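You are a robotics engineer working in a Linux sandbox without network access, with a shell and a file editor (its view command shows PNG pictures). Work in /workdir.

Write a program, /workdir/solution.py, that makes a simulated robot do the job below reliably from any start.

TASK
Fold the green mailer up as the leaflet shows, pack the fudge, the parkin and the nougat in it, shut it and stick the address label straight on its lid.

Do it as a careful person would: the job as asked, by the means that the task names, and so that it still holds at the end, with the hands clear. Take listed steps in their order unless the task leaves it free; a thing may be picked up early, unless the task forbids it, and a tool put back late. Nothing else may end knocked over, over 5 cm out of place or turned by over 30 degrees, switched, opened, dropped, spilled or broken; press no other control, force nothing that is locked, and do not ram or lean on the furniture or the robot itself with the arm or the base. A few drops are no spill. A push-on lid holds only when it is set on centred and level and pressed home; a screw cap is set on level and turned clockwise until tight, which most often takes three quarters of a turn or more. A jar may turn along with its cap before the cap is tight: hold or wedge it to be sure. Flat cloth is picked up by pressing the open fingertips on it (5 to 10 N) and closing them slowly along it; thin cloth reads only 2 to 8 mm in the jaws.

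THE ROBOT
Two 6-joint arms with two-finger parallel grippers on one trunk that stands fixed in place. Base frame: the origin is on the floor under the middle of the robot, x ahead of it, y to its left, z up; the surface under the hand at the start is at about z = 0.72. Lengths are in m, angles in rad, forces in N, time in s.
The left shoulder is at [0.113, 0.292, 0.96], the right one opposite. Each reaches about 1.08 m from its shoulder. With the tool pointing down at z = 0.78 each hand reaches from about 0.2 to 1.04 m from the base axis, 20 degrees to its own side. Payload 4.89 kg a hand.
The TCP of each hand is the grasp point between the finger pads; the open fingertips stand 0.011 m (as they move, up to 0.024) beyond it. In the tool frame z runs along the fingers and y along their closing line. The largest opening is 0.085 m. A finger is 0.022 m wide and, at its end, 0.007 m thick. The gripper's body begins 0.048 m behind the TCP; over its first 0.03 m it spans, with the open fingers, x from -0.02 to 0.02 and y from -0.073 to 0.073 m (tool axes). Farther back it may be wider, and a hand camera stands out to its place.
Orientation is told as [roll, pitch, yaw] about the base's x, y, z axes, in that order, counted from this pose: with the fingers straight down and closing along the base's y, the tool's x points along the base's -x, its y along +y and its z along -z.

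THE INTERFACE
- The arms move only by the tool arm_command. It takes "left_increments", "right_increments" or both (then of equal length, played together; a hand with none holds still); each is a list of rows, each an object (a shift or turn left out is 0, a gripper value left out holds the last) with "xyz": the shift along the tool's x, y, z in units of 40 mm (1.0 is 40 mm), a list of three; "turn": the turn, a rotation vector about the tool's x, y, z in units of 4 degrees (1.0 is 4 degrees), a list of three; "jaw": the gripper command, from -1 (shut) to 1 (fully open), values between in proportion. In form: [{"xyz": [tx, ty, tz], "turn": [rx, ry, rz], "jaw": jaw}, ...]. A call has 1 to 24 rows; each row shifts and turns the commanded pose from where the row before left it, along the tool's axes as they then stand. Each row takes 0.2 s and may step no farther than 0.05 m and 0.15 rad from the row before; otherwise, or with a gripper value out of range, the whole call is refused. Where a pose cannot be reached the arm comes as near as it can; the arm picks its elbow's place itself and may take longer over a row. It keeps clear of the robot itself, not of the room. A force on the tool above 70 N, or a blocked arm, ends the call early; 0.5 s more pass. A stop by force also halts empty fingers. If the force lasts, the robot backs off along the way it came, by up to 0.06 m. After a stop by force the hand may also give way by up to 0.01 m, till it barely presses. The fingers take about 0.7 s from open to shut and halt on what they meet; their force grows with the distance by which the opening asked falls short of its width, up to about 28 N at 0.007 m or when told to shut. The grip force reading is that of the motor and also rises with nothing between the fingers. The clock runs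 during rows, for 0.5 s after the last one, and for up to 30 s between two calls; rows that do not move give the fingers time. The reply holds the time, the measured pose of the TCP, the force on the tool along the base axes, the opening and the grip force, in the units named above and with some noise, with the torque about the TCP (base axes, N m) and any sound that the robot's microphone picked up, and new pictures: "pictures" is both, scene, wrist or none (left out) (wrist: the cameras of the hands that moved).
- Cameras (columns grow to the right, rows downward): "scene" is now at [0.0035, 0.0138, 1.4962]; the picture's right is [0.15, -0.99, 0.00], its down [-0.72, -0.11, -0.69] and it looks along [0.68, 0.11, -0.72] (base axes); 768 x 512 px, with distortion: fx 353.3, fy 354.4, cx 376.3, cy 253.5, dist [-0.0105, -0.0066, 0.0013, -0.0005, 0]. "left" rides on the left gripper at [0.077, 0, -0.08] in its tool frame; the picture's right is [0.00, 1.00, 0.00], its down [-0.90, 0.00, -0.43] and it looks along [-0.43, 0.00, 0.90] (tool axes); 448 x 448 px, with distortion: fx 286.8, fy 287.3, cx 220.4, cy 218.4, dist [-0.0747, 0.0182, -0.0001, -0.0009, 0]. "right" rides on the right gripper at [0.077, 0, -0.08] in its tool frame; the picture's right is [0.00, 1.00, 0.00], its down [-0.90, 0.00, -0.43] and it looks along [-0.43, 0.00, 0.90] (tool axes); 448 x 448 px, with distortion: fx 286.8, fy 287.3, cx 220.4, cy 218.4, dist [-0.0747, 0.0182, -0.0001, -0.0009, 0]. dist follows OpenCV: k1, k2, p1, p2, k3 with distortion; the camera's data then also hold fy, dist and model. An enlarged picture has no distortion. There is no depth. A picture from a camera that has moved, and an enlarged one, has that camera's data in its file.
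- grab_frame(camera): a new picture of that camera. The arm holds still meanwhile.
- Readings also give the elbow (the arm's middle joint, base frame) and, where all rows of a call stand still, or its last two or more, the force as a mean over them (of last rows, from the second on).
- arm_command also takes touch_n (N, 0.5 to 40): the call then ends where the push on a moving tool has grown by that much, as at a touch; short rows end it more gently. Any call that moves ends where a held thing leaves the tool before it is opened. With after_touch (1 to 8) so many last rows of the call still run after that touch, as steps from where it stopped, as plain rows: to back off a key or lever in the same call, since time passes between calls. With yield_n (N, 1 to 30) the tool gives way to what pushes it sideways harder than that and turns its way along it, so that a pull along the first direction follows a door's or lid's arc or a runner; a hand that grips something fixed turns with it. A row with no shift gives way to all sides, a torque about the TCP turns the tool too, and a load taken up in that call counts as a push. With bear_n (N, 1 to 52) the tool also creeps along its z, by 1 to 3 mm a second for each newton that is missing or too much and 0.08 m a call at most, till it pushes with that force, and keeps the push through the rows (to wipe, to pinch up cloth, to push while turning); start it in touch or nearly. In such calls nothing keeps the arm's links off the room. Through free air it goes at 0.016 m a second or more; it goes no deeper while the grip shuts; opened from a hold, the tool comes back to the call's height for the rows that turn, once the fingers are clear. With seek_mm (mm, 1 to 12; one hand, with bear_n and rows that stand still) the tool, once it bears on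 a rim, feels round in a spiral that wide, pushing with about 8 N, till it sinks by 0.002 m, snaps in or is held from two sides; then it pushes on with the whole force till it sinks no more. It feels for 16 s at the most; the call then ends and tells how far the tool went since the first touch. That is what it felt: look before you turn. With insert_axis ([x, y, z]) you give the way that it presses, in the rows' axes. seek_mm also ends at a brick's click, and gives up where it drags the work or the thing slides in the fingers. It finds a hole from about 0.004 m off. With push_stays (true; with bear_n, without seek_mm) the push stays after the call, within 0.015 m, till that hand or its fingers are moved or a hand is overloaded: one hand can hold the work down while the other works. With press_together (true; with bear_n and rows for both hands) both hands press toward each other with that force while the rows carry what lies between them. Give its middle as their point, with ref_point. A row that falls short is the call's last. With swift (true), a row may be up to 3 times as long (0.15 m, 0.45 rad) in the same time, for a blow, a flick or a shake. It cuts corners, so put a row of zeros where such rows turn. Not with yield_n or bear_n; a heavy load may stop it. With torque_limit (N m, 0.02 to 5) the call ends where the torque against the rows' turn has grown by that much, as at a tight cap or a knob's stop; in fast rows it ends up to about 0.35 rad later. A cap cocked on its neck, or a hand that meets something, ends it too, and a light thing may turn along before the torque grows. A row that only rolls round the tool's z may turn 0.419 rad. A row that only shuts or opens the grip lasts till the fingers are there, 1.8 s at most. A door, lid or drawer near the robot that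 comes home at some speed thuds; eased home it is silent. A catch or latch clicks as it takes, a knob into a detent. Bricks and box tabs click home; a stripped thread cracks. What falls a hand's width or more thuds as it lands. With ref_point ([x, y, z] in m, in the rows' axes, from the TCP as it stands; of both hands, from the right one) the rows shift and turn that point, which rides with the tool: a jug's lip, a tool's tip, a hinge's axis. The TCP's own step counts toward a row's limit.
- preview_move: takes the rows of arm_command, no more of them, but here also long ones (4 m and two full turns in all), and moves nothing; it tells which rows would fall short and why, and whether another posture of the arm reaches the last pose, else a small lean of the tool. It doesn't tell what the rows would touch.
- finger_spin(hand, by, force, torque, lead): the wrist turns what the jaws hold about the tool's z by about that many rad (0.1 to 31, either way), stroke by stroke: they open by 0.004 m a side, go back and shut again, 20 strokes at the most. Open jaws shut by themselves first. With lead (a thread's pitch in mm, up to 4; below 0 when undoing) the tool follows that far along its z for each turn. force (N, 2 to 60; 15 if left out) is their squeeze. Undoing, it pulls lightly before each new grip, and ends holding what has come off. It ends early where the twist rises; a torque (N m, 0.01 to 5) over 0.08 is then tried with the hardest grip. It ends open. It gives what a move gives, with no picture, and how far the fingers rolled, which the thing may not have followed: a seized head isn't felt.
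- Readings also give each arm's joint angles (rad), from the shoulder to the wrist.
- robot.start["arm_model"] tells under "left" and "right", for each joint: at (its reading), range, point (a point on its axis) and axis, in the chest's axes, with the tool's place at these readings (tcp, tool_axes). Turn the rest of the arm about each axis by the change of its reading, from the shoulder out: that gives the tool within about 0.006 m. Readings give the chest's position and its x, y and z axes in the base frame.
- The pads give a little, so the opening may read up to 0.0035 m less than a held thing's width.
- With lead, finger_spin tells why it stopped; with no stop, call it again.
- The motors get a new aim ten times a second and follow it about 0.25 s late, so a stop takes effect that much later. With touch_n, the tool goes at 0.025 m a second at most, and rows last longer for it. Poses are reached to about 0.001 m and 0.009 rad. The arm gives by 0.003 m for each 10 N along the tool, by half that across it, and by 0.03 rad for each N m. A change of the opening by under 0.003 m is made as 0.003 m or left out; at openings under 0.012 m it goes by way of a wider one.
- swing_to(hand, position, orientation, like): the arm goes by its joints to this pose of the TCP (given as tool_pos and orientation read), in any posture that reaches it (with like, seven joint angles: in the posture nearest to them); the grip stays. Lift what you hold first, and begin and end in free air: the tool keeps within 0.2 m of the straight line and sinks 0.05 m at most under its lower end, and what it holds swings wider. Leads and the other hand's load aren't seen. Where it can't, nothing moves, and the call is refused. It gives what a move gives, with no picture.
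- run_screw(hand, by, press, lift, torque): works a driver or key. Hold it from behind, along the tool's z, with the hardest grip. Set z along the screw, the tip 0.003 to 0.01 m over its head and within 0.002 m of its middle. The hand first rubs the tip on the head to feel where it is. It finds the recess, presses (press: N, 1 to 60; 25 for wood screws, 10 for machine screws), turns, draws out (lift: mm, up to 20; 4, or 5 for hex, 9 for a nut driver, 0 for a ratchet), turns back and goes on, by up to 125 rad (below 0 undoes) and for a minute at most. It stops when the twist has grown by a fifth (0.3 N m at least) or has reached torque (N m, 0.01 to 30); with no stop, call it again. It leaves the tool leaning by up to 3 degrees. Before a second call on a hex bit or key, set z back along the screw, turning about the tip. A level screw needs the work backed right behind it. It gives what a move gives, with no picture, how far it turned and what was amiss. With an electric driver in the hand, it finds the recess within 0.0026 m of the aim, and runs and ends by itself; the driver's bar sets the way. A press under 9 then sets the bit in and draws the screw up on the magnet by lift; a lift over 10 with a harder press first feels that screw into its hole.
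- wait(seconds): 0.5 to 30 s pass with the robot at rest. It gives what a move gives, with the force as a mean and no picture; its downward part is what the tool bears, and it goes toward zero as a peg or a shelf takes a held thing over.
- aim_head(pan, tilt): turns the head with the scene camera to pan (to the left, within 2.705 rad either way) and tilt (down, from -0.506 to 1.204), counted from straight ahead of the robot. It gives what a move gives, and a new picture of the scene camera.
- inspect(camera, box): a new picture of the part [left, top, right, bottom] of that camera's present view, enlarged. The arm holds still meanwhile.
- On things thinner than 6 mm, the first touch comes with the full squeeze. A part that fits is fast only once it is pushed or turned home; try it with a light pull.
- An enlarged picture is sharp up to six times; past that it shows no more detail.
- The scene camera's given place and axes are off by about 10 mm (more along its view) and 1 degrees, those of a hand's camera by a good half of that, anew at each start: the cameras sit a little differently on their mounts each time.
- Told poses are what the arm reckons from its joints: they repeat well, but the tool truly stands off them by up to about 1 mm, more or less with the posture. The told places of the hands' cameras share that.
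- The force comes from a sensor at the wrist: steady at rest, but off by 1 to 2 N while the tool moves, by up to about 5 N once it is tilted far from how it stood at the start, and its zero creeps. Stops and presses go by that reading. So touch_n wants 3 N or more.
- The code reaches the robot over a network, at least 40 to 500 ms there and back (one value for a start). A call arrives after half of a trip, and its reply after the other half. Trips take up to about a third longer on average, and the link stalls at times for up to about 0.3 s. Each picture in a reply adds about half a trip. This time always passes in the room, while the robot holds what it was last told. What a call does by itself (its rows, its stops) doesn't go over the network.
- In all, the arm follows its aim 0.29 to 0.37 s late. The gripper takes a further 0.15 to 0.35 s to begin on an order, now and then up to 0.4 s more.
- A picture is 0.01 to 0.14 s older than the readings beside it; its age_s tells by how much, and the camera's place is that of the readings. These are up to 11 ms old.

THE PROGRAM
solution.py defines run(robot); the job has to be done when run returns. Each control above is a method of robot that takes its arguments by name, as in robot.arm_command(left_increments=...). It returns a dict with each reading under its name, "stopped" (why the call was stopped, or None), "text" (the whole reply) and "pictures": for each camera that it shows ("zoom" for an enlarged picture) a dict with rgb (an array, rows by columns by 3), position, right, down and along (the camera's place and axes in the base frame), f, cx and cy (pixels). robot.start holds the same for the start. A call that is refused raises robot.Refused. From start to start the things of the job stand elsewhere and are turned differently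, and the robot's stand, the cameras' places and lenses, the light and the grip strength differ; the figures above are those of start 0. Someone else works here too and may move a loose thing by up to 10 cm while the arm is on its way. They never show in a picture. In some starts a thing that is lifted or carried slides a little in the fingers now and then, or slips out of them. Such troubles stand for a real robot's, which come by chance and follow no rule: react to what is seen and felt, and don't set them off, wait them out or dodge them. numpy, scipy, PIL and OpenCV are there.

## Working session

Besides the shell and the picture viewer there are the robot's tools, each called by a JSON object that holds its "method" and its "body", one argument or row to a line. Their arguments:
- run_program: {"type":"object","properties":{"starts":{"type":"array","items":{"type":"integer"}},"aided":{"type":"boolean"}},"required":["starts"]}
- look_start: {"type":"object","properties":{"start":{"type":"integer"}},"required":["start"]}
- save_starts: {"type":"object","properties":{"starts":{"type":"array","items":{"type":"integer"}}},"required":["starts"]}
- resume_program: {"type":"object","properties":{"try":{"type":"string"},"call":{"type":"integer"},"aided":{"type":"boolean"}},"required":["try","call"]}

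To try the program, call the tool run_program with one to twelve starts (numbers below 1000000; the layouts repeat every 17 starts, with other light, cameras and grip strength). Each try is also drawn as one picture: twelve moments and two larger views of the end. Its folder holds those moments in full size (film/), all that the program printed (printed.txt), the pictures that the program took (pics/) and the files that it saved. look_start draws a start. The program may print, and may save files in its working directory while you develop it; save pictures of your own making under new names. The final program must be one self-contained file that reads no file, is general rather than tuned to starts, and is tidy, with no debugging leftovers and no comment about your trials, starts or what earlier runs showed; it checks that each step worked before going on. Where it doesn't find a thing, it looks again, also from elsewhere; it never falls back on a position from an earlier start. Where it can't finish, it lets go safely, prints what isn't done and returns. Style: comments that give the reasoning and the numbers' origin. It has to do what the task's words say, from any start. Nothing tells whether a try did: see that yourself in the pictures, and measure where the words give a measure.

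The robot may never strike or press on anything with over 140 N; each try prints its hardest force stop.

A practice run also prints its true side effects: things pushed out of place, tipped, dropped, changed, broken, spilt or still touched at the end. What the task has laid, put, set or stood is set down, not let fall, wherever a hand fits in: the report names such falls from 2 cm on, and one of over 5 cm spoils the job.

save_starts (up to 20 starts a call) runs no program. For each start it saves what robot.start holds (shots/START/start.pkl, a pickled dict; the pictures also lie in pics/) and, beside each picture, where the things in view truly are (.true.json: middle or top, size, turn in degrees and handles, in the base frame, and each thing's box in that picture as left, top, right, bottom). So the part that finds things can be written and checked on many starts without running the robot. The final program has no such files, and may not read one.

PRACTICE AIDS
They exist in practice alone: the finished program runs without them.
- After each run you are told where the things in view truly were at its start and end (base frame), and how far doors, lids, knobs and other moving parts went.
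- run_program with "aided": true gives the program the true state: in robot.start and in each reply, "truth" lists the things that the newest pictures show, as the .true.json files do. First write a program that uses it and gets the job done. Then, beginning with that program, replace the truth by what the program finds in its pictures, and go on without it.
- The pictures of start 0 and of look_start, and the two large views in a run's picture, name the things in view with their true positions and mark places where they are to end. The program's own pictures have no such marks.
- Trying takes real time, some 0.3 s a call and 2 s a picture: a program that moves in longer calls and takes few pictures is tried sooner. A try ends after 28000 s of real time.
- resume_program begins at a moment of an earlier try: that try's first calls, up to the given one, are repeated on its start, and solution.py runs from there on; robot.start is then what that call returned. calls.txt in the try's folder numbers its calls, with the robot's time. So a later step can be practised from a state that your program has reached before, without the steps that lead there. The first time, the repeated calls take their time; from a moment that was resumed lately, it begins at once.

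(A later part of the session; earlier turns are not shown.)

View /workdir/runs/024_start0/film.png

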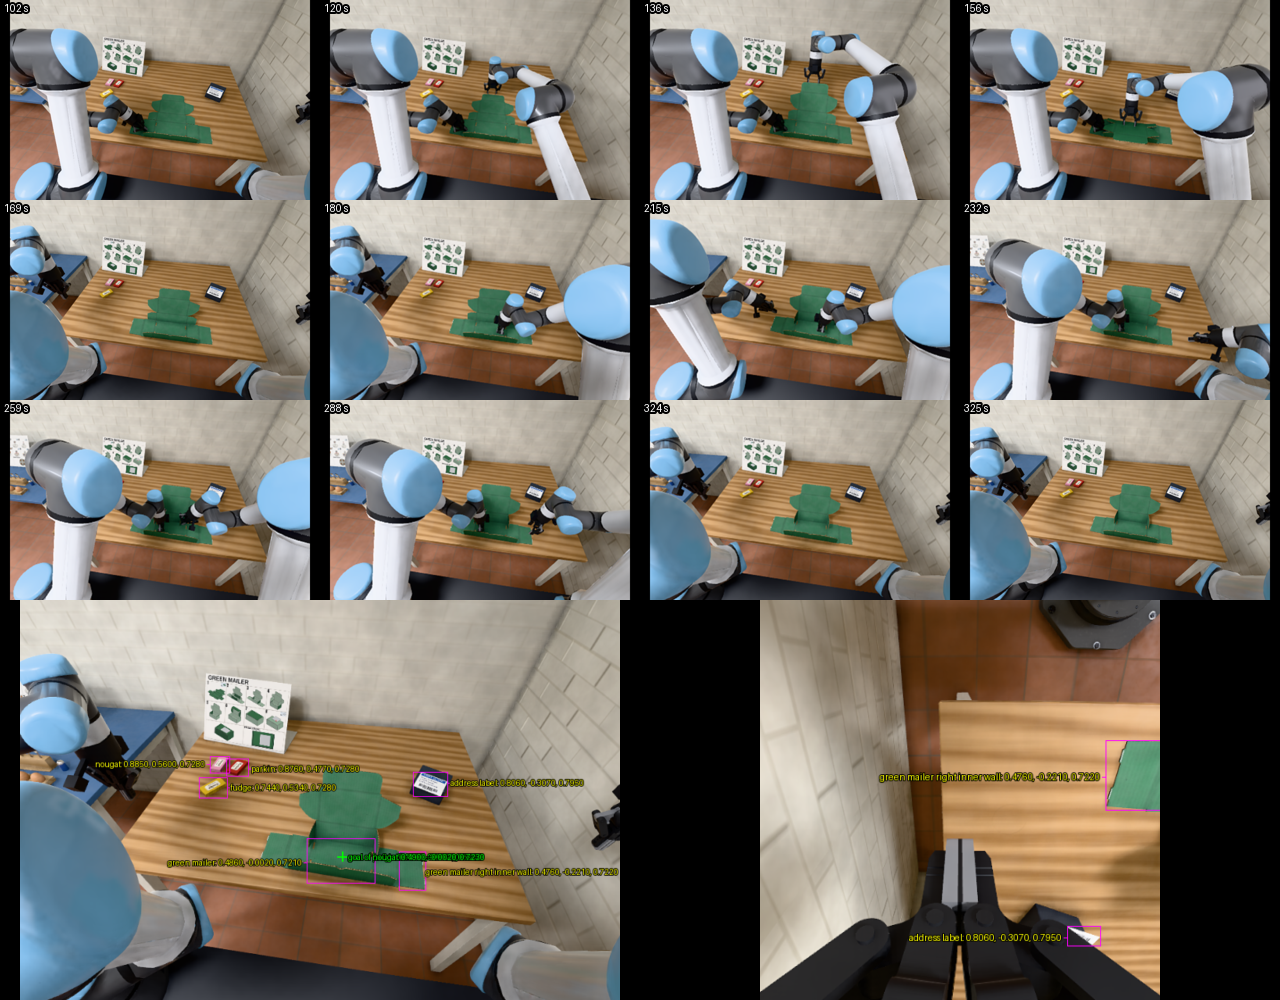

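View /workdir/tmp/a.png

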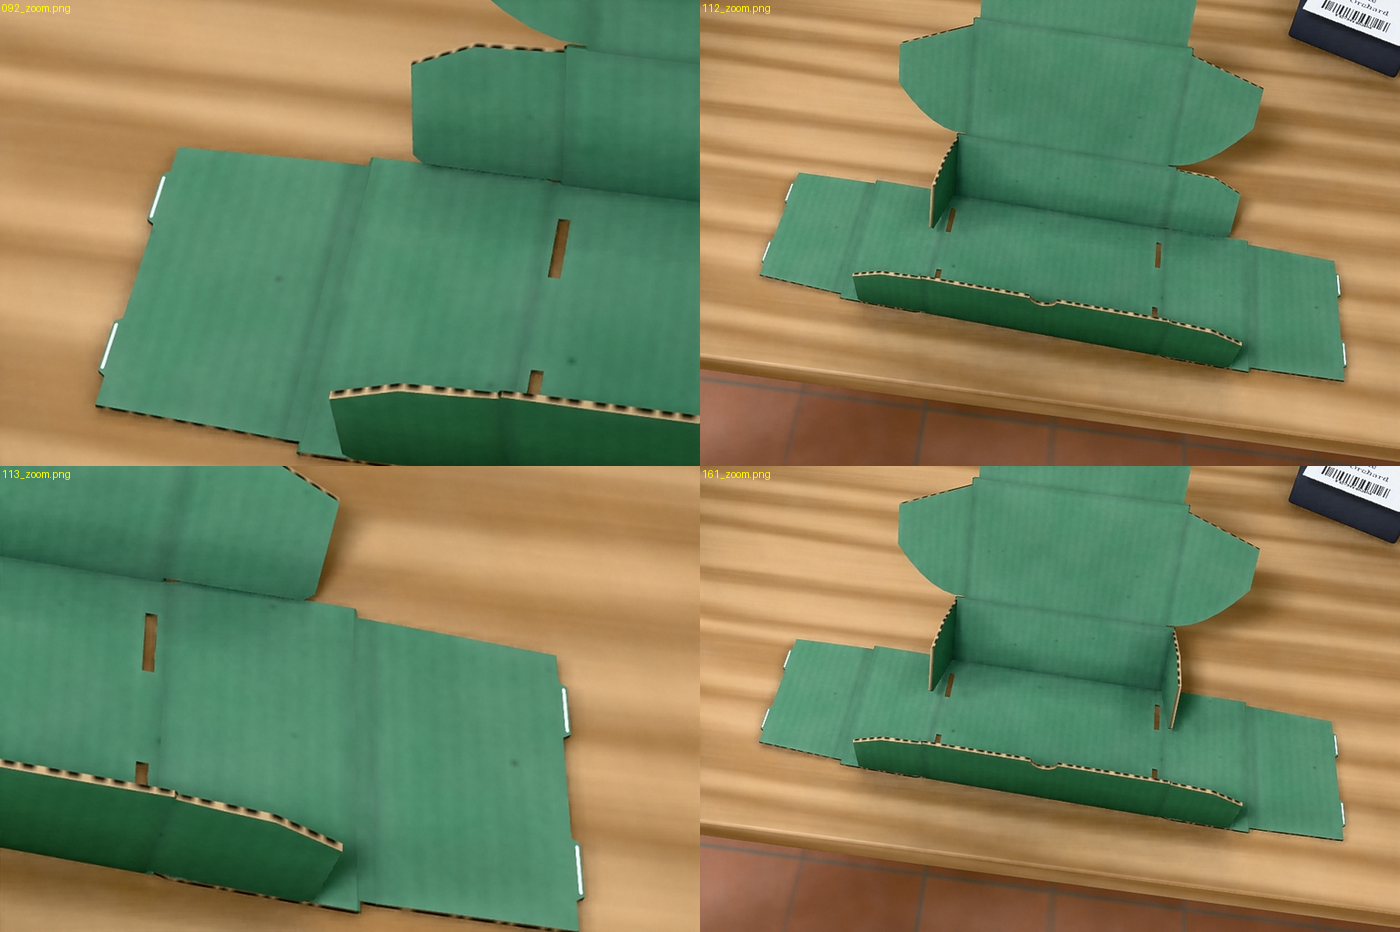

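```bash
cd /workdir; wc -l src/*; ls runs | tail -5
```

```text
   85 src/base.py
   38 src/dev.py
   11 src/exp.py
  227 src/fold.py
  305 src/motion.py
  666 total
020_start0
021_start0
022_start0
023_start0
024_start0
```

```bash
cd /workdir; cat src/motion.py
```

```text
from dataclasses import dataclass, replace
from itertools import product

import cv2
import numpy as np
from scipy import ndimage, optimize
from scipy.spatial.transform import Rotation

# ---------------------------------------------------------------------------
# Small geometry.  Lengths are in mm and angles in degrees throughout; they are
# converted only where the robot is read or commanded.
# ---------------------------------------------------------------------------

HANDS = ('left', 'right')
OTHER = {'left': 'right', 'right': 'left'}
SIDE = {'left': -1, 'right': 1}     # sign of the mailer's x on that hand's side
UP = np.array([0., 0., 1.])
TOOL_DOWN = np.diag([-1., 1., -1.])  # tool axes at orientation [0, 0, 0]
OPEN = 85.                          # widest opening
FINGER = 7.                         # thickness of a fingertip


class Failed(Exception):
    """A step did not work and cannot be put right."""


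def vec(*values):
    return np.array(values, float)


def sin(angle):
    return np.sin(np.radians(angle))


def cos(angle):
    return np.cos(np.radians(angle))


def heading(v):
    return np.degrees(np.arctan2(v[1], v[0]))


def wrap(angle, period=360.):
    return (angle + period / 2) % period - period / 2


def unit(v):
    return v / np.linalg.norm(v)


def turn(rotation_vector):
    return Rotation.from_rotvec(np.radians(rotation_vector)).as_matrix()


def level(angle):
    """Level unit vector with this heading."""
    return vec(cos(angle), sin(angle), 0)


def tip_depth(opening):
    """How far the fingertips stand beyond the TCP: they swing on 57 mm links,
    from 24 mm when shut to 11 mm when open."""
    return 24.2 - 53 * (1 - np.sqrt(1 - (opening / 114.3 - 0.08) ** 2))


@dataclass
class Frame:
    """Where a thing stands: a point and a turn about the vertical."""
    origin: np.ndarray
    yaw: float

    def way(self, x, y, z=0.):
        return turn(self.yaw * UP) @ vec(x, y, z)

    def at(self, x, y, z=0.):
        return self.origin + self.way(x, y, z)

    def to_world(self, points):
        return self.origin + np.asarray(points) @ turn(self.yaw * UP).T

    def to_local(self, points):
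        return (np.asarray(points) - self.origin) @ turn(self.yaw * UP)


@dataclass
class Pose:
    """A hand's pose.  The tool is first turned by yaw about the vertical, then
    leant by the level rotation vector lean.  Yaw is not wrapped, so that moving
    between two poses never takes the way through the wrist's end stop."""
    tcp: np.ndarray
    yaw: float
    lean: np.ndarray
    opening: float

    @property
    def axes(self):
        return turn(self.lean) @ turn(self.yaw * UP) @ TOOL_DOWN

    @property
    def tip(self):
        return self.tcp + self.axes[:, 2] * tip_depth(self.opening)

    def shifted(self, by):
        return replace(self, tcp=self.tcp + by)

    def at_height(self, z):
        return self.shifted((z - self.tip[2]) * UP)

    def jaws(self, opening):
        return replace(self, opening=opening)

    def toward(self, other, part):
        return Pose(self.tcp + part * (other.tcp - self.tcp), self.yaw + part * (other.yaw - self.yaw),
                    self.lean + part * (other.lean - self.lean), other.opening)


def tip_pose(tip, yaw, opening=0., lean=0., toward=0., corner=None):
    """Pose with the fingertips' middle at tip and the wrist leaning toward a
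    heading.  With corner, a direction, it is the tips' foremost edge in that
    direction that lies at tip (a finger is 22 mm wide)."""
    pose = Pose(tip, yaw, lean * level(toward + 90), opening)
    axes = pose.axes
    offset = vec(0, 0, tip_depth(opening))
    if corner is not None:
        along = corner @ axes[:, :2]
        offset[:2] = np.sign(along) * (abs(along) > 0.1) * (11, opening / 2 + FINGER)
    return pose.shifted(-axes @ offset)


# ---------------------------------------------------------------------------
# The arms
# ---------------------------------------------------------------------------

def arm_points(hand, pose):
    """Shoulder, elbow, the three wrist joints and the TCP for this pose in the
    arm's usual posture, or None if it is out of reach.  The link lengths are the
    distances between the joints of the robot's arm model."""
    mirror = vec(1, SIDE[hand], 1)      # work it out for the right arm
    pan_axis = vec(60, -420, 960)
    tcp, x, z = pose.tcp * mirror, pose.axes[:, 0] * mirror, pose.axes[:, 2] * mirror
    wrist3 = tcp - 242 * z
    out = wrist3 - pan_axis
    if np.hypot(*out[:2]) < 200:
        return None
    pan = heading(out) - np.degrees(np.arcsin(134 / np.hypot(*out[:2])))
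    ahead, across = level(pan), level(pan + 90)
    link = unit(np.cross(z, across))
    wrist2 = wrist3 - 100 * link
    wrist1 = wrist2 - 127 * across
    reach = vec((wrist1 - pan_axis) @ ahead, wrist1[2] - pan_axis[2])
    span = np.linalg.norm(reach)
    # 425 + 392 mm is the straight arm; the last joint stops at 175 degrees.
    if not 150 < span < 805 or x @ link > cos(12):
        return None
    rise = heading(reach) + np.degrees(np.arccos((span ** 2 + 425 ** 2 - 392 ** 2) / (850 * span)))
    elbow = pan_axis + 425 * (cos(rise) * ahead + sin(rise) * UP) + 7 * across
    return np.array([pan_axis + 138 * across, elbow, wrist1, wrist2, wrist3, tcp]) * mirror


def arm_balls(hand, pose):
    """Balls (x, y, z, radius) that cover forearm, wrist, gripper and camera."""
    _, elbow, wrist1, wrist2, wrist3, tcp = arm_points(hand, pose)
    x, y, z = pose.axes.T
    half = pose.opening / 2
    links = [(elbow, wrist1, 60), (wrist1, wrist2, 62), (wrist2, wrist3, 62), (wrist3, tcp - 90 * z, 45),
             (tcp - 80 * z + 40 * x, tcp - 80 * z + 77 * x, 20)]
    for s in (-1, 1):
        links += [(pose.tip - 10 * z + s * (half + 3) * y, pose.tip - 40 * z + s * (half + 8) * y, 13),
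                  (pose.tip - 50 * z + s * (half + 15) * y, tcp - 80 * z + s * 50 * y, 20)]
    return np.vstack([np.c_[np.linspace(a, b, 5), np.full(5, r)] for a, b, r in links])


def arm_gap(left, right):
    """Room between the two arms at these poses; negative if one can't be reached."""
    if arm_points('left', left) is None or arm_points('right', right) is None:
        return -1e3
    a, b = arm_balls('left', left), arm_balls('right', right)
    return (np.linalg.norm(a[:, None, :3] - b[:, :3], axis=2) - a[:, None, 3] - b[:, 3]).min()


def wrist_yaw(hand, point, yaw, period=360.):
    """Of the yaws equal to this one, that nearest the middle of the wrist's range."""
    out = point[:2] * vec(1, SIDE[hand]) - (60, -420)
    middle = SIDE[hand] * (heading(out) - np.degrees(np.arcsin(134 / max(np.hypot(*out), 200))))
    return middle + wrap(yaw - middle, period)


class Arms:
    """Turns absolute poses into the robot's incremental rows."""

    def __init__(self, robot):
        self.robot = robot
        self.reading = dict(robot.start)
        self.aim = {hand: self.measured(hand) for hand in HANDS}    # the commanded poses
        self.pressing = set()

    def call(self, name, **arguments):
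        reply = getattr(self.robot, name)(**arguments)
        self.reading.update(reply)
        return reply

    def measured(self, hand):
        tcp = 1000 * np.array(self.reading[hand + '_tool_pos'])
        rotation = Rotation.from_euler('xyz', self.reading[hand + '_orientation']).as_matrix()
        back = rotation[:, 2]
        lean = np.degrees(np.arctan2(np.hypot(*back[:2]), back[2])) * level(heading(back) + 90)
        yaw = wrist_yaw(hand, tcp + 242 * back, heading(turn(-lean) @ rotation[:, 0]))
        return Pose(tcp, yaw, lean, float(np.clip(self.opening(hand), 0, OPEN)))

    def opening(self, hand):
        return 1000 * self.reading[hand + '_opening']

    def force(self, hand):
        return np.array(self.reading[hand + '_wrist_force'])

    def heard(self, sound):
        return sound in self.reading['text']

    def go(self, hand, *poses, **options):
        return self.move({hand: poses}, **options)

    def move(self, paths, step=45., swing=8., **options):
        """Lead each hand through its poses, in step with the other, in rows of at
        most step mm and swing degrees.  Returns whether the move was stopped."""
        rows = {hand: [self.aim[hand]] for hand in paths}
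        for k in range(max(map(len, paths.values()))):
            legs = {hand: (rows[hand][-1], path[min(k, len(path) - 1)]) for hand, path in paths.items()}
            count = max(self._rows_needed(a, b, step, swing) for a, b in legs.values())
            for hand, (a, b) in legs.items():
                rows[hand] += [a.toward(b, (i + 1) / count) for i in range(count)]
        for first in range(0, max(map(len, rows.values())) - 1, 24):
            part = {hand: poses[first:first + 25] for hand, poses in rows.items()}
            if self._play(part, options):
                return True
        return False

    @staticmethod
    def _rows_needed(a, b, step, swing):
        marks = Rotation.from_matrix([a.toward(b, t).axes for t in np.linspace(0, 1, 9)])
        angle = 8 * np.degrees((marks[:-1].inv() * marks[1:]).magnitude().max())
        return max(1, int(np.ceil(max(np.linalg.norm(b.tcp - a.tcp) / step, angle / swing) - 1e-6)))

    def _play(self, part, options):
        """One arm_command.  The robot keeps a hand's commanded pose from call to
        call, except that a hand without rows settles where it stands and a stop
        leaves the aim as far along the rows as the tool got."""
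        increments = {}
        for hand, poses in part.items():
            increments[hand + '_increments'] = [
                {'xyz': ((b.tcp - a.tcp) @ a.axes / 40).tolist(),
                 'turn': (np.degrees(Rotation.from_matrix(a.axes.T @ b.axes).as_rotvec()) / 4).tolist(),
                 **({'jaw': 2 * b.opening / OPEN - 1} if b.opening != a.opening else {})}
                for a, b in zip(poses, poses[1:])]
        stopped = self.call('arm_command', **increments, **options)['stopped']
        self.pressing -= set(part)
        for hand in HANDS:
            now = self.measured(hand)
            if self.heard(hand + ' hand out of reach'):
                self.aim[hand], stopped = replace(now, opening=part[hand][-1].opening), True
            elif hand in part:
                self.aim[hand] = self._nearest(part[hand], now.tcp) if stopped else part[hand][-1]
            elif hand not in self.pressing:
                self.aim[hand] = replace(now, opening=self.aim[hand].opening)
        return bool(stopped)

    @staticmethod
    def _nearest(poses, point):
        options = []
        for a, b in zip(poses, poses[1:]):
            line = b.tcp - a.tcp
            options.append(a.toward(b, np.clip((point - a.tcp) @ line / (line @ line + 1e-9), 0, 1)))
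        return min(options, key=lambda pose: np.linalg.norm(pose.tcp - point))

    def travel(self, targets, height):
        """Go to these poses by way of a safe height of the fingertips."""
        def raised(hand, pose):
            options = (pose.at_height(z) for z in np.arange(height, pose.tip[2], -10))
            return next((option for option in options if arm_points(hand, option) is not None), pose)
        self.move({hand: (raised(hand, self.aim[hand]), raised(hand, pose), pose) for hand, pose in targets.items()})

    def feel(self, hand, way, force=3., step=2.):
        """Move by way until something is touched; returns whether it was."""
        return self.go(hand, self.aim[hand].shifted(way), step=step, touch_n=force)

    def jaws(self, hand, opening):
        self.go(hand, self.aim[hand].jaws(opening))

    def press(self, hand, force):
        """Come down on the work and go on pressing while the other hand works.
        The push is built up straight down (the arm gives 1 mm for 2 N), since a
        leaning tool that creeps along its fingers would shove the work aside."""
        if not self.feel(hand, -16 * UP):
            return False
        self.go(hand, self.aim[hand].shifted(-force / 2 * UP))
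        along = -self.force(hand) @ self.aim[hand].axes[:, 2]
        self.go(hand, self.aim[hand], bear_n=float(np.clip(along, 1, 50)), push_stays=True)
        self.pressing.add(hand)
        return True

    def let_up(self, hand, by=20.):
        """End a press.  The commanded pose lies deep in the work by then; it is
        raised first, and taken from the readings again once the hand is free."""
        depth = max(0., (self.measured(hand).tcp - self.aim[hand].tcp)[2])
        self.go(hand, self.aim[hand].shifted((depth + by) * UP))
        self.aim[hand] = replace(self.measured(hand), opening=self.aim[hand].opening)
```

```bash
cd /workdir; cat src/fold.py; cat src/dev.py; cat src/exp.py; cat mk.sh last.sh
```

```text
# ---------------------------------------------------------------------------
# The mailer.  Its frame lies on the table under the middle of the base, with x
# to its right and y toward the lid.
# ---------------------------------------------------------------------------

TABLE = 720.
CARD = 2.6                  # thickness; the creases hinge half way through it
HALF_LENGTH, HALF_DEPTH = 103.2, 64.
WALL = 73.
PRY = 56.                   # opening of the jaws that raise a flap
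SQUARE = -90.               # the mailer's yaw with its front toward the robot


class Flap:
    """All that hangs on one crease of the base, taken as one stiff panel."""

    def __init__(self, box, facing, distance, length):
        self.heading = box.yaw + facing
        self.out, self.along = level(self.heading), level(self.heading + 90)
        self.crease = box.origin + distance * self.out + CARD / 2 * UP
        self.length = length
        self.pried = min(22., length / 6)    # how high its edge is lifted by friction

    def point(self, radius, angle, along):
        """A point on its outer face when it is raised by angle."""
        ray, normal = (cos(a) * self.out + sin(a) * UP for a in (angle, angle - 90))
        return self.crease + along * self.along + radius * ray + CARD / 2 * normal

    def pusher(self, point, yaw, lean=0., opening=0.):
        """Fingers side by side along the crease, leaning outward, with the middle
        of their tips' inner edge at point."""
        return tip_pose(point, yaw, opening, lean, self.heading, corner=-self.out)

    def prier(self, point, yaw, finger, skew, roll):
        """Open fingers with the outer corner of one (+1 or -1 along the crease) at
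        point; skew turns finger +1 ahead of the other, and roll raises it."""
        return tip_pose(point, yaw + skew, PRY, roll, self.heading - 90, corner=finger * self.along - self.out)

    def sweep(self, along, yaw, angles, lean, squeeze=2.):
        """Poses that push it through these angles.  While it is flatter than the
        fingers, its free edge rides on their side, held by friction and so by a
        squeeze along the card, until the push is steeper than the friction angle
        of 30 degrees.  Later the tips push on its face, and low down, where they
        bend no other crease."""
        poses = []
        for angle in angles:
            tilt = min(lean, angle / 3)
            depth = np.interp(angle, (10, 50), (self.pried - 2, 12))
            short = np.interp(self.length * sin(angle), (30, 70), (squeeze, 0.5))
            if angle < 90 - tilt:
                point = self.point(self.length - short, angle, along) - depth * (sin(tilt) * self.out + cos(tilt) * UP)
            else:
                radius = self.length - short - depth
                point = self.point(np.interp(angle, (100, 130), (radius, min(radius, 95))), angle, along)
            poses.append(self.pusher(point, yaw, tilt, PRY))
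        return poses

    def bend(self, along, yaw, angles, lean):
        radius = min(self.length - 12.5, 95)
        return [self.pusher(self.point(radius, angle, along), yaw, lean, PRY) for angle in angles]


def front_flap(box):
    return Flap(box, -90, HALF_DEPTH, 72.6)


def back_flap(box):
    return Flap(box, 90, HALF_DEPTH, 264.)


def side_flap(box, side):
    return Flap(box, 90 - 90 * side, HALF_LENGTH, 152.)


def steps(first, last, step=6.):
    return np.linspace(first, last, int(np.ceil(abs(last - first) / step)) + 1)


PARK = {hand: tip_pose(vec(400, -520 * SIDE[hand], TABLE + 300), 0, 0) for hand in HANDS}


class Job:
    def __init__(self, robot):
        self.arms = Arms(robot)
        self.box = None
        self.height = TABLE + 130       # fingertips clear everything from here up

    def park(self, *hands):
        self.arms.travel({hand: PARK[hand] for hand in hands or HANDS}, self.height)

    def pin(self, hand, pose, force):
        self.arms.travel({hand: pose.shifted(12 * UP)}, self.height)
        if not self.arms.press(hand, force):
            raise Failed('the mailer was not under the hand')

    def pry(self, hand, flap, along, yaw, squeeze):
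        """Get a finger below the edge of a flap that lies flat; returns the flap's
        angle then, or None.  No fingertip fits under the card, so one finger is
        pressed against the edge and lifts it 12 mm by friction while the other
        stays down on the table, ready to take over."""
        arms, half, lift = self.arms, PRY / 2 + FINGER, flap.pried
        corner = flap.point(flap.length + 9, 0, along + half)
        start = flap.prier(corner, yaw, 1, 6, 0)
        arms.travel({hand: start.shifted(6 * UP)}, self.height)
        if not arms.feel(hand, -12 * UP):
            return None
        arms.go(hand, arms.aim[hand].shifted(4 * UP), arms.aim[hand].shifted(0.8 * UP))
        free = arms.force(hand)
        for _ in range(3):      # a touch that builds up no force was a rub on the table
            beyond = (arms.aim[hand].tcp - start.tcp) @ flap.out + 20
            if beyond < 1 or not arms.feel(hand, -beyond * flap.out, 4, 1):
                return None
            edge = corner + arms.aim[hand].tcp - start.tcp
            rep(arms, self.box, 'edge', hand)
            arms.go(hand, arms.aim[hand].shifted(-squeeze * flap.out))
            rep(arms, self.box, 'preload', hand)
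            if (arms.force(hand) - free) @ flap.out > 3:
                break
        else:
            return None
        flap.crease = flap.crease + ((edge - corner) @ flap.out + 9) * flap.out

        def held(height):
            return edge + height * UP - (squeeze + height ** 2 / (2 * flap.length)) * flap.out
        roll = np.degrees(np.arcsin((lift - 1) / (2 * half)))
        low = held(lift) - 2 * half * cos(roll) * flap.along - (lift - 1) * UP
        arms.go(hand, *[flap.prier(held(t * lift), yaw, 1, 6, t * roll) for t in steps(0, 1, 2.5 / lift)[1:]])
        rep(arms, self.box, 'lifted', hand)
        arms.go(hand, flap.prier(held(lift), yaw, 1, 0, roll), flap.prier(low, yaw, -1, -6, roll), swing=3)
        rep(arms, self.box, 'handed', hand)
        return np.degrees(np.arcsin((lift + 8) / flap.length))

    def plan_front(self, box):
        """Of the ways to pin the base and raise the front wall, the one that
        leaves most room between the arms."""
        flap, plans = front_flap(box), []
        for hand, side, flip, spin, away in product(HANDS, (-1, 1), (0, 180), (0, 90, 180, 270), (45, 90, 135)):
            other, along = OTHER[hand], 28 * side
            spot = box.at(along, 28, CARD)
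            pin = tip_pose(spot, wrist_yaw(other, spot, box.yaw + spin), 0, 15, box.yaw + away)
            yaw = wrist_yaw(hand, box.origin, flap.heading + flip)
            gap = min(arm_gap(**{hand: pose, other: pin}) for pose in flap.sweep(along, yaw, (0, 70, 110, 140)))
            plans.append((gap, hand, along, yaw, pin))
        return max(plans, key=lambda plan: plan[0])

    def handle(self, hand, box, yaw, opening):
        """The grip on the raised front wall, below its thumb notch."""
        return tip_pose(box.at(0, -HALF_DEPTH, 32), yaw, 0).jaws(opening)

    def carry(self, goal):
        arms, box = self.arms, self.box
        change = wrap(goal.yaw - box.yaw)
        hand = 'left' if box.origin[1] + goal.origin[1] > 0 else 'right'
        yaw = wrist_yaw(hand, box.origin, box.yaw + change / 2, 180) - change / 2
        arms.travel({hand: self.handle(hand, box, yaw, 60)}, self.height)
        arms.jaws(hand, 0)
        rep(arms, box, 'grip', hand)
        way = [Frame(box.origin + t * (goal.origin - box.origin), box.yaw + t * change) for t in np.linspace(0, 1, 9)]
        arms.go(hand, *[self.handle(hand, at, yaw + at.yaw - box.yaw, 0) for at in way[1:]], step=20, swing=4)
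        arms.jaws(hand, 60)
        self.box = goal
        self.park(hand)

    def ear(self, hand, end, wall, angle):
        """Shut fingers against the outer face of the ear on this hand's side of the
        front (end -1) or back wall (+1), with the ear turned in by angle.  They lean
        far out at first, to pass under the lid's wing."""
        box, side = self.box, SIDE[hand]
        ray, inward, outward = box.way(0, end * cos(wall), sin(wall)), box.way(0, -end * sin(wall), cos(wall)), box.way(side, 0)
        along, normal = (cos(a) * outward + sin(a) * inward for a in (angle, angle - 90))
        lean, swung = (np.interp(angle, (0, 45, 90, 150), knots) for knots in ((50, 50, 38, 20), (-30, 0, 20, 20)))
        point = box.at(100 * side, end * HALF_DEPTH, CARD / 2) + 30 * ray + 42 * along + CARD / 2 * normal
        pose = tip_pose(point, 0, 0, lean, heading(box.way(side * cos(swung), -end * sin(swung))))
        return pose.shifted(abs(normal @ pose.axes[:, :2]) @ (11, FINGER) * normal)

    def fold_ear(self, hand, end, wall, angle=150):
        arms = self.arms
        start = self.ear(hand, end, wall, 0).shifted(self.box.way(0, 18 * end))
        arms.go(hand, start.shifted(self.box.way(70 * SIDE[hand], 0, 50)), start)
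        arms.go(hand, *[self.ear(hand, end, wall, a) for a in steps(0, angle, 10)])
        arms.call('wait', seconds=7)
        rep(arms, self.box, 'ear', hand)
        back = [self.ear(hand, end, wall, a) for a in steps(angle, 75, 15)]
        arms.go(hand, *back, back[-1].shifted(self.box.way(100 * SIDE[hand], 0, 70)))
        rep(arms, self.box, 'ear rest')

    def rolled(self, side, angle, radius, y):
        """A point on the outer face of an inner wall that is rolled in by angle
        while the outer wall stands upright; the two creases at the top share it."""
        def ray(a):
            return self.box.way(-side * sin(a), 0, cos(a))
        top = self.box.at(side * HALF_LENGTH, y, WALL + CARD / 2)
        return top + 6.7 * ray(angle / 2) + radius * ray(angle) + CARD / 2 * ray(angle - 90)

    def straddle(self, side, opening, z):
        """Jaws across a side wall, the outer pad just clear of it."""
        return tip_pose(self.box.at(side * (HALF_LENGTH + CARD / 2 + 0.5 - opening / 2), -5, z), self.box.yaw + 90, opening)

    def fold_side(self, hand):
        arms, box, side = self.arms, self.box, SIDE[hand]
        flap, yaw = side_flap(box, side), box.yaw + 90 + 90 * side
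        along = -6 * side
        angle = self.pry(hand, flap, along, yaw, 3)
        arms.go(hand, *flap.sweep(along, yaw, [angle], 15), swing=3)
        for a0, a1 in ((angle, 40), (40, 70), (70, 88)):
            arms.go(hand, *flap.sweep(along, yaw, steps(a0, a1, 4), 15))
            rep(arms, box, f'side {a1}', hand)
        arms.go(hand, *[flap.pusher(self.rolled(side, a, 60 - a / 5, -6), yaw, 15 - a / 4, PRY) for a in steps(0, 55, 8)])
        rep(arms, box, 'roll 55', hand)
        across = [tip_pose(self.rolled(side, a, 50, -5), box.yaw + 90, PRY + 14, corner=-flap.out) for a in (75, 90)]
        arms.go(hand, *across, swing=6)
        rep(arms, box, 'roll 90', hand)
        arms.go(hand, self.straddle(side, 58, 72), step=4)
        rep(arms, box, 'straddle', hand)
        arms.go(hand, self.straddle(side, 52, 50), step=5)
        rep(arms, box, 'down', hand)
        arms.go(hand, self.straddle(side, 44, 32), step=5)
        rep(arms, box, 'down', hand)
        for opening in (30, 20, 14, 10, 7):
            arms.go(hand, self.straddle(side, opening, 32), step=2)
            rep(arms, box, f'close {opening} f={arms.reading[hand + "_finger_force"]}', hand)
        arms.jaws(hand, 30)
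        rep(arms, box, 'open', hand)
        arms.go(hand, arms.aim[hand].at_height(self.height))
        rep(arms, box, 'up', hand)

np.set_printoptions(suppress=True,linewidth=200)
def log(*a):
    with open('log.txt','a') as f: print(*a,file=f)
_call=Arms.call
def _c(s,name,**k):
    s.n=getattr(s,'n',0)+1
    r=_call(s,name,**k)
    for l in r['text'].split('\n'):
        if name not in('inspect','grab_frame') and l and not l.startswith(('t:','left_','right_','chest','head','truth','left joints','right joints')) and 'changed by as much' not in l: log(f'   [{s.n}]>',l[:250])
    s.known={**getattr(s,'known',{}),**{t['name'].replace('green mailer ','').replace('green ',''):t for t in r.get('truth',[])}}
    return r
Arms.call=_c
def truth(g): return {t['name'].replace('green mailer ','').replace('green ',''):t for t in g.reading.get('truth',[])}
def tbox(g):
    m=truth(g)['mailer']; return Frame(vec(m['centre'][0]*1000,m['centre'][1]*1000,720),m['yaw'])
def rep(g,b,tag,*hands):
    o=f'[{getattr(g,"n",0)} {g.reading["t"]:.0f}s] {tag}'; B=turn(b.yaw*UP)
    for h in hands:
        m=g.measured(h)
        o+=f' |{h[0]} tip={np.round(b.to_local(m.tip),1)} e={np.round((m.tcp-g.aim[h].tcp)@B,1)} F={np.round(g.force(h)@B,1)} o={g.opening(h):.1f}'
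    T=truth(g)
    o+=' '+' '.join(f"{''.join(w[0] for w in n.split())}={t['now']:.0f}" for n,t in sorted(T.items()) if 'now' in t and abs(t['now'])>0.5)
    if 'mailer' in T: o+=f" box={np.round(b.to_local(vec(*T['mailer']['centre'])*1000))},{T['mailer']['yaw']},{T['mailer']['tilt']}"
    log(' '.join(o.split()))
def zoom(g,p,r=250):
    c=g.cam if hasattr(g,'cam') else g.call('grab_frame',camera='scene')['pictures']['scene']
    g.cam=c; d=p/1000-c['position']; z=d@c['along']; u=c['cx']+c['f']*(d@c['right'])/z; v=c['cy']+c['f']*(d@c['down'])/z; w=c['f']*r/1000/z
    return g.call('inspect',camera='scene',box=[int(max(0,u-w)),int(max(0,v-w*2/3)),int(min(768,u+w)),int(min(512,v+w*2/3))])

import pickle,os
def snap(g,tag,*pics):
    """save pictures with the truth for offline vision work"""
    os.makedirs('snaps',exist_ok=True)
    pickle.dump({'pics':pics,'truth':dict(getattr(g,'known',{})),'reading':{k:v for k,v in g.reading.items() if k not in('pictures','truth')}},open(f'snaps/{getattr(g,"n",0):03d}_{tag}.pkl','wb'))
def look(g,b,tag,r=330):
    g.cam=g.call('grab_frame',camera='scene')['pictures']['scene']
    z=zoom(g,b.origin+60*UP,r)['pictures']['zoom']; snap(g,tag,g.cam,z); rep(g,b,tag)
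def run(robot):
    j=Job(robot); g=j.arms; b=j.box=tbox(g)
    for h in HANDS: g.aim[h]=replace(g.aim[h],opening=0)
    for hand in HANDS:
        o=OTHER[hand]; s=SIDE[o]
        zoom(g,b.at(SIDE[hand]*170,0,30),130)
        j.pin(o,tip_pose(b.at(45*s,-8,CARD),90*s,0,10,-90*s),25); rep(g,b,'pin',o)
        j.fold_ear(hand,-1,83); j.fold_ear(hand,1,80)
        if hand=='left': g.let_up(o); j.park(); look(g,b,'ears',300)
    j.fold_side('right')
    g.let_up('left'); j.park(); look(g,b,'side',300)
cd /workdir; cat src/motion.py src/fold.py src/dev.py src/exp.py > solution.py; python3 -c "import solution"
d=$(ls -d /workdir/runs/*/ | tail -1); echo $d; cat $d/log.txt; tail -20 $d/printed.txt
```

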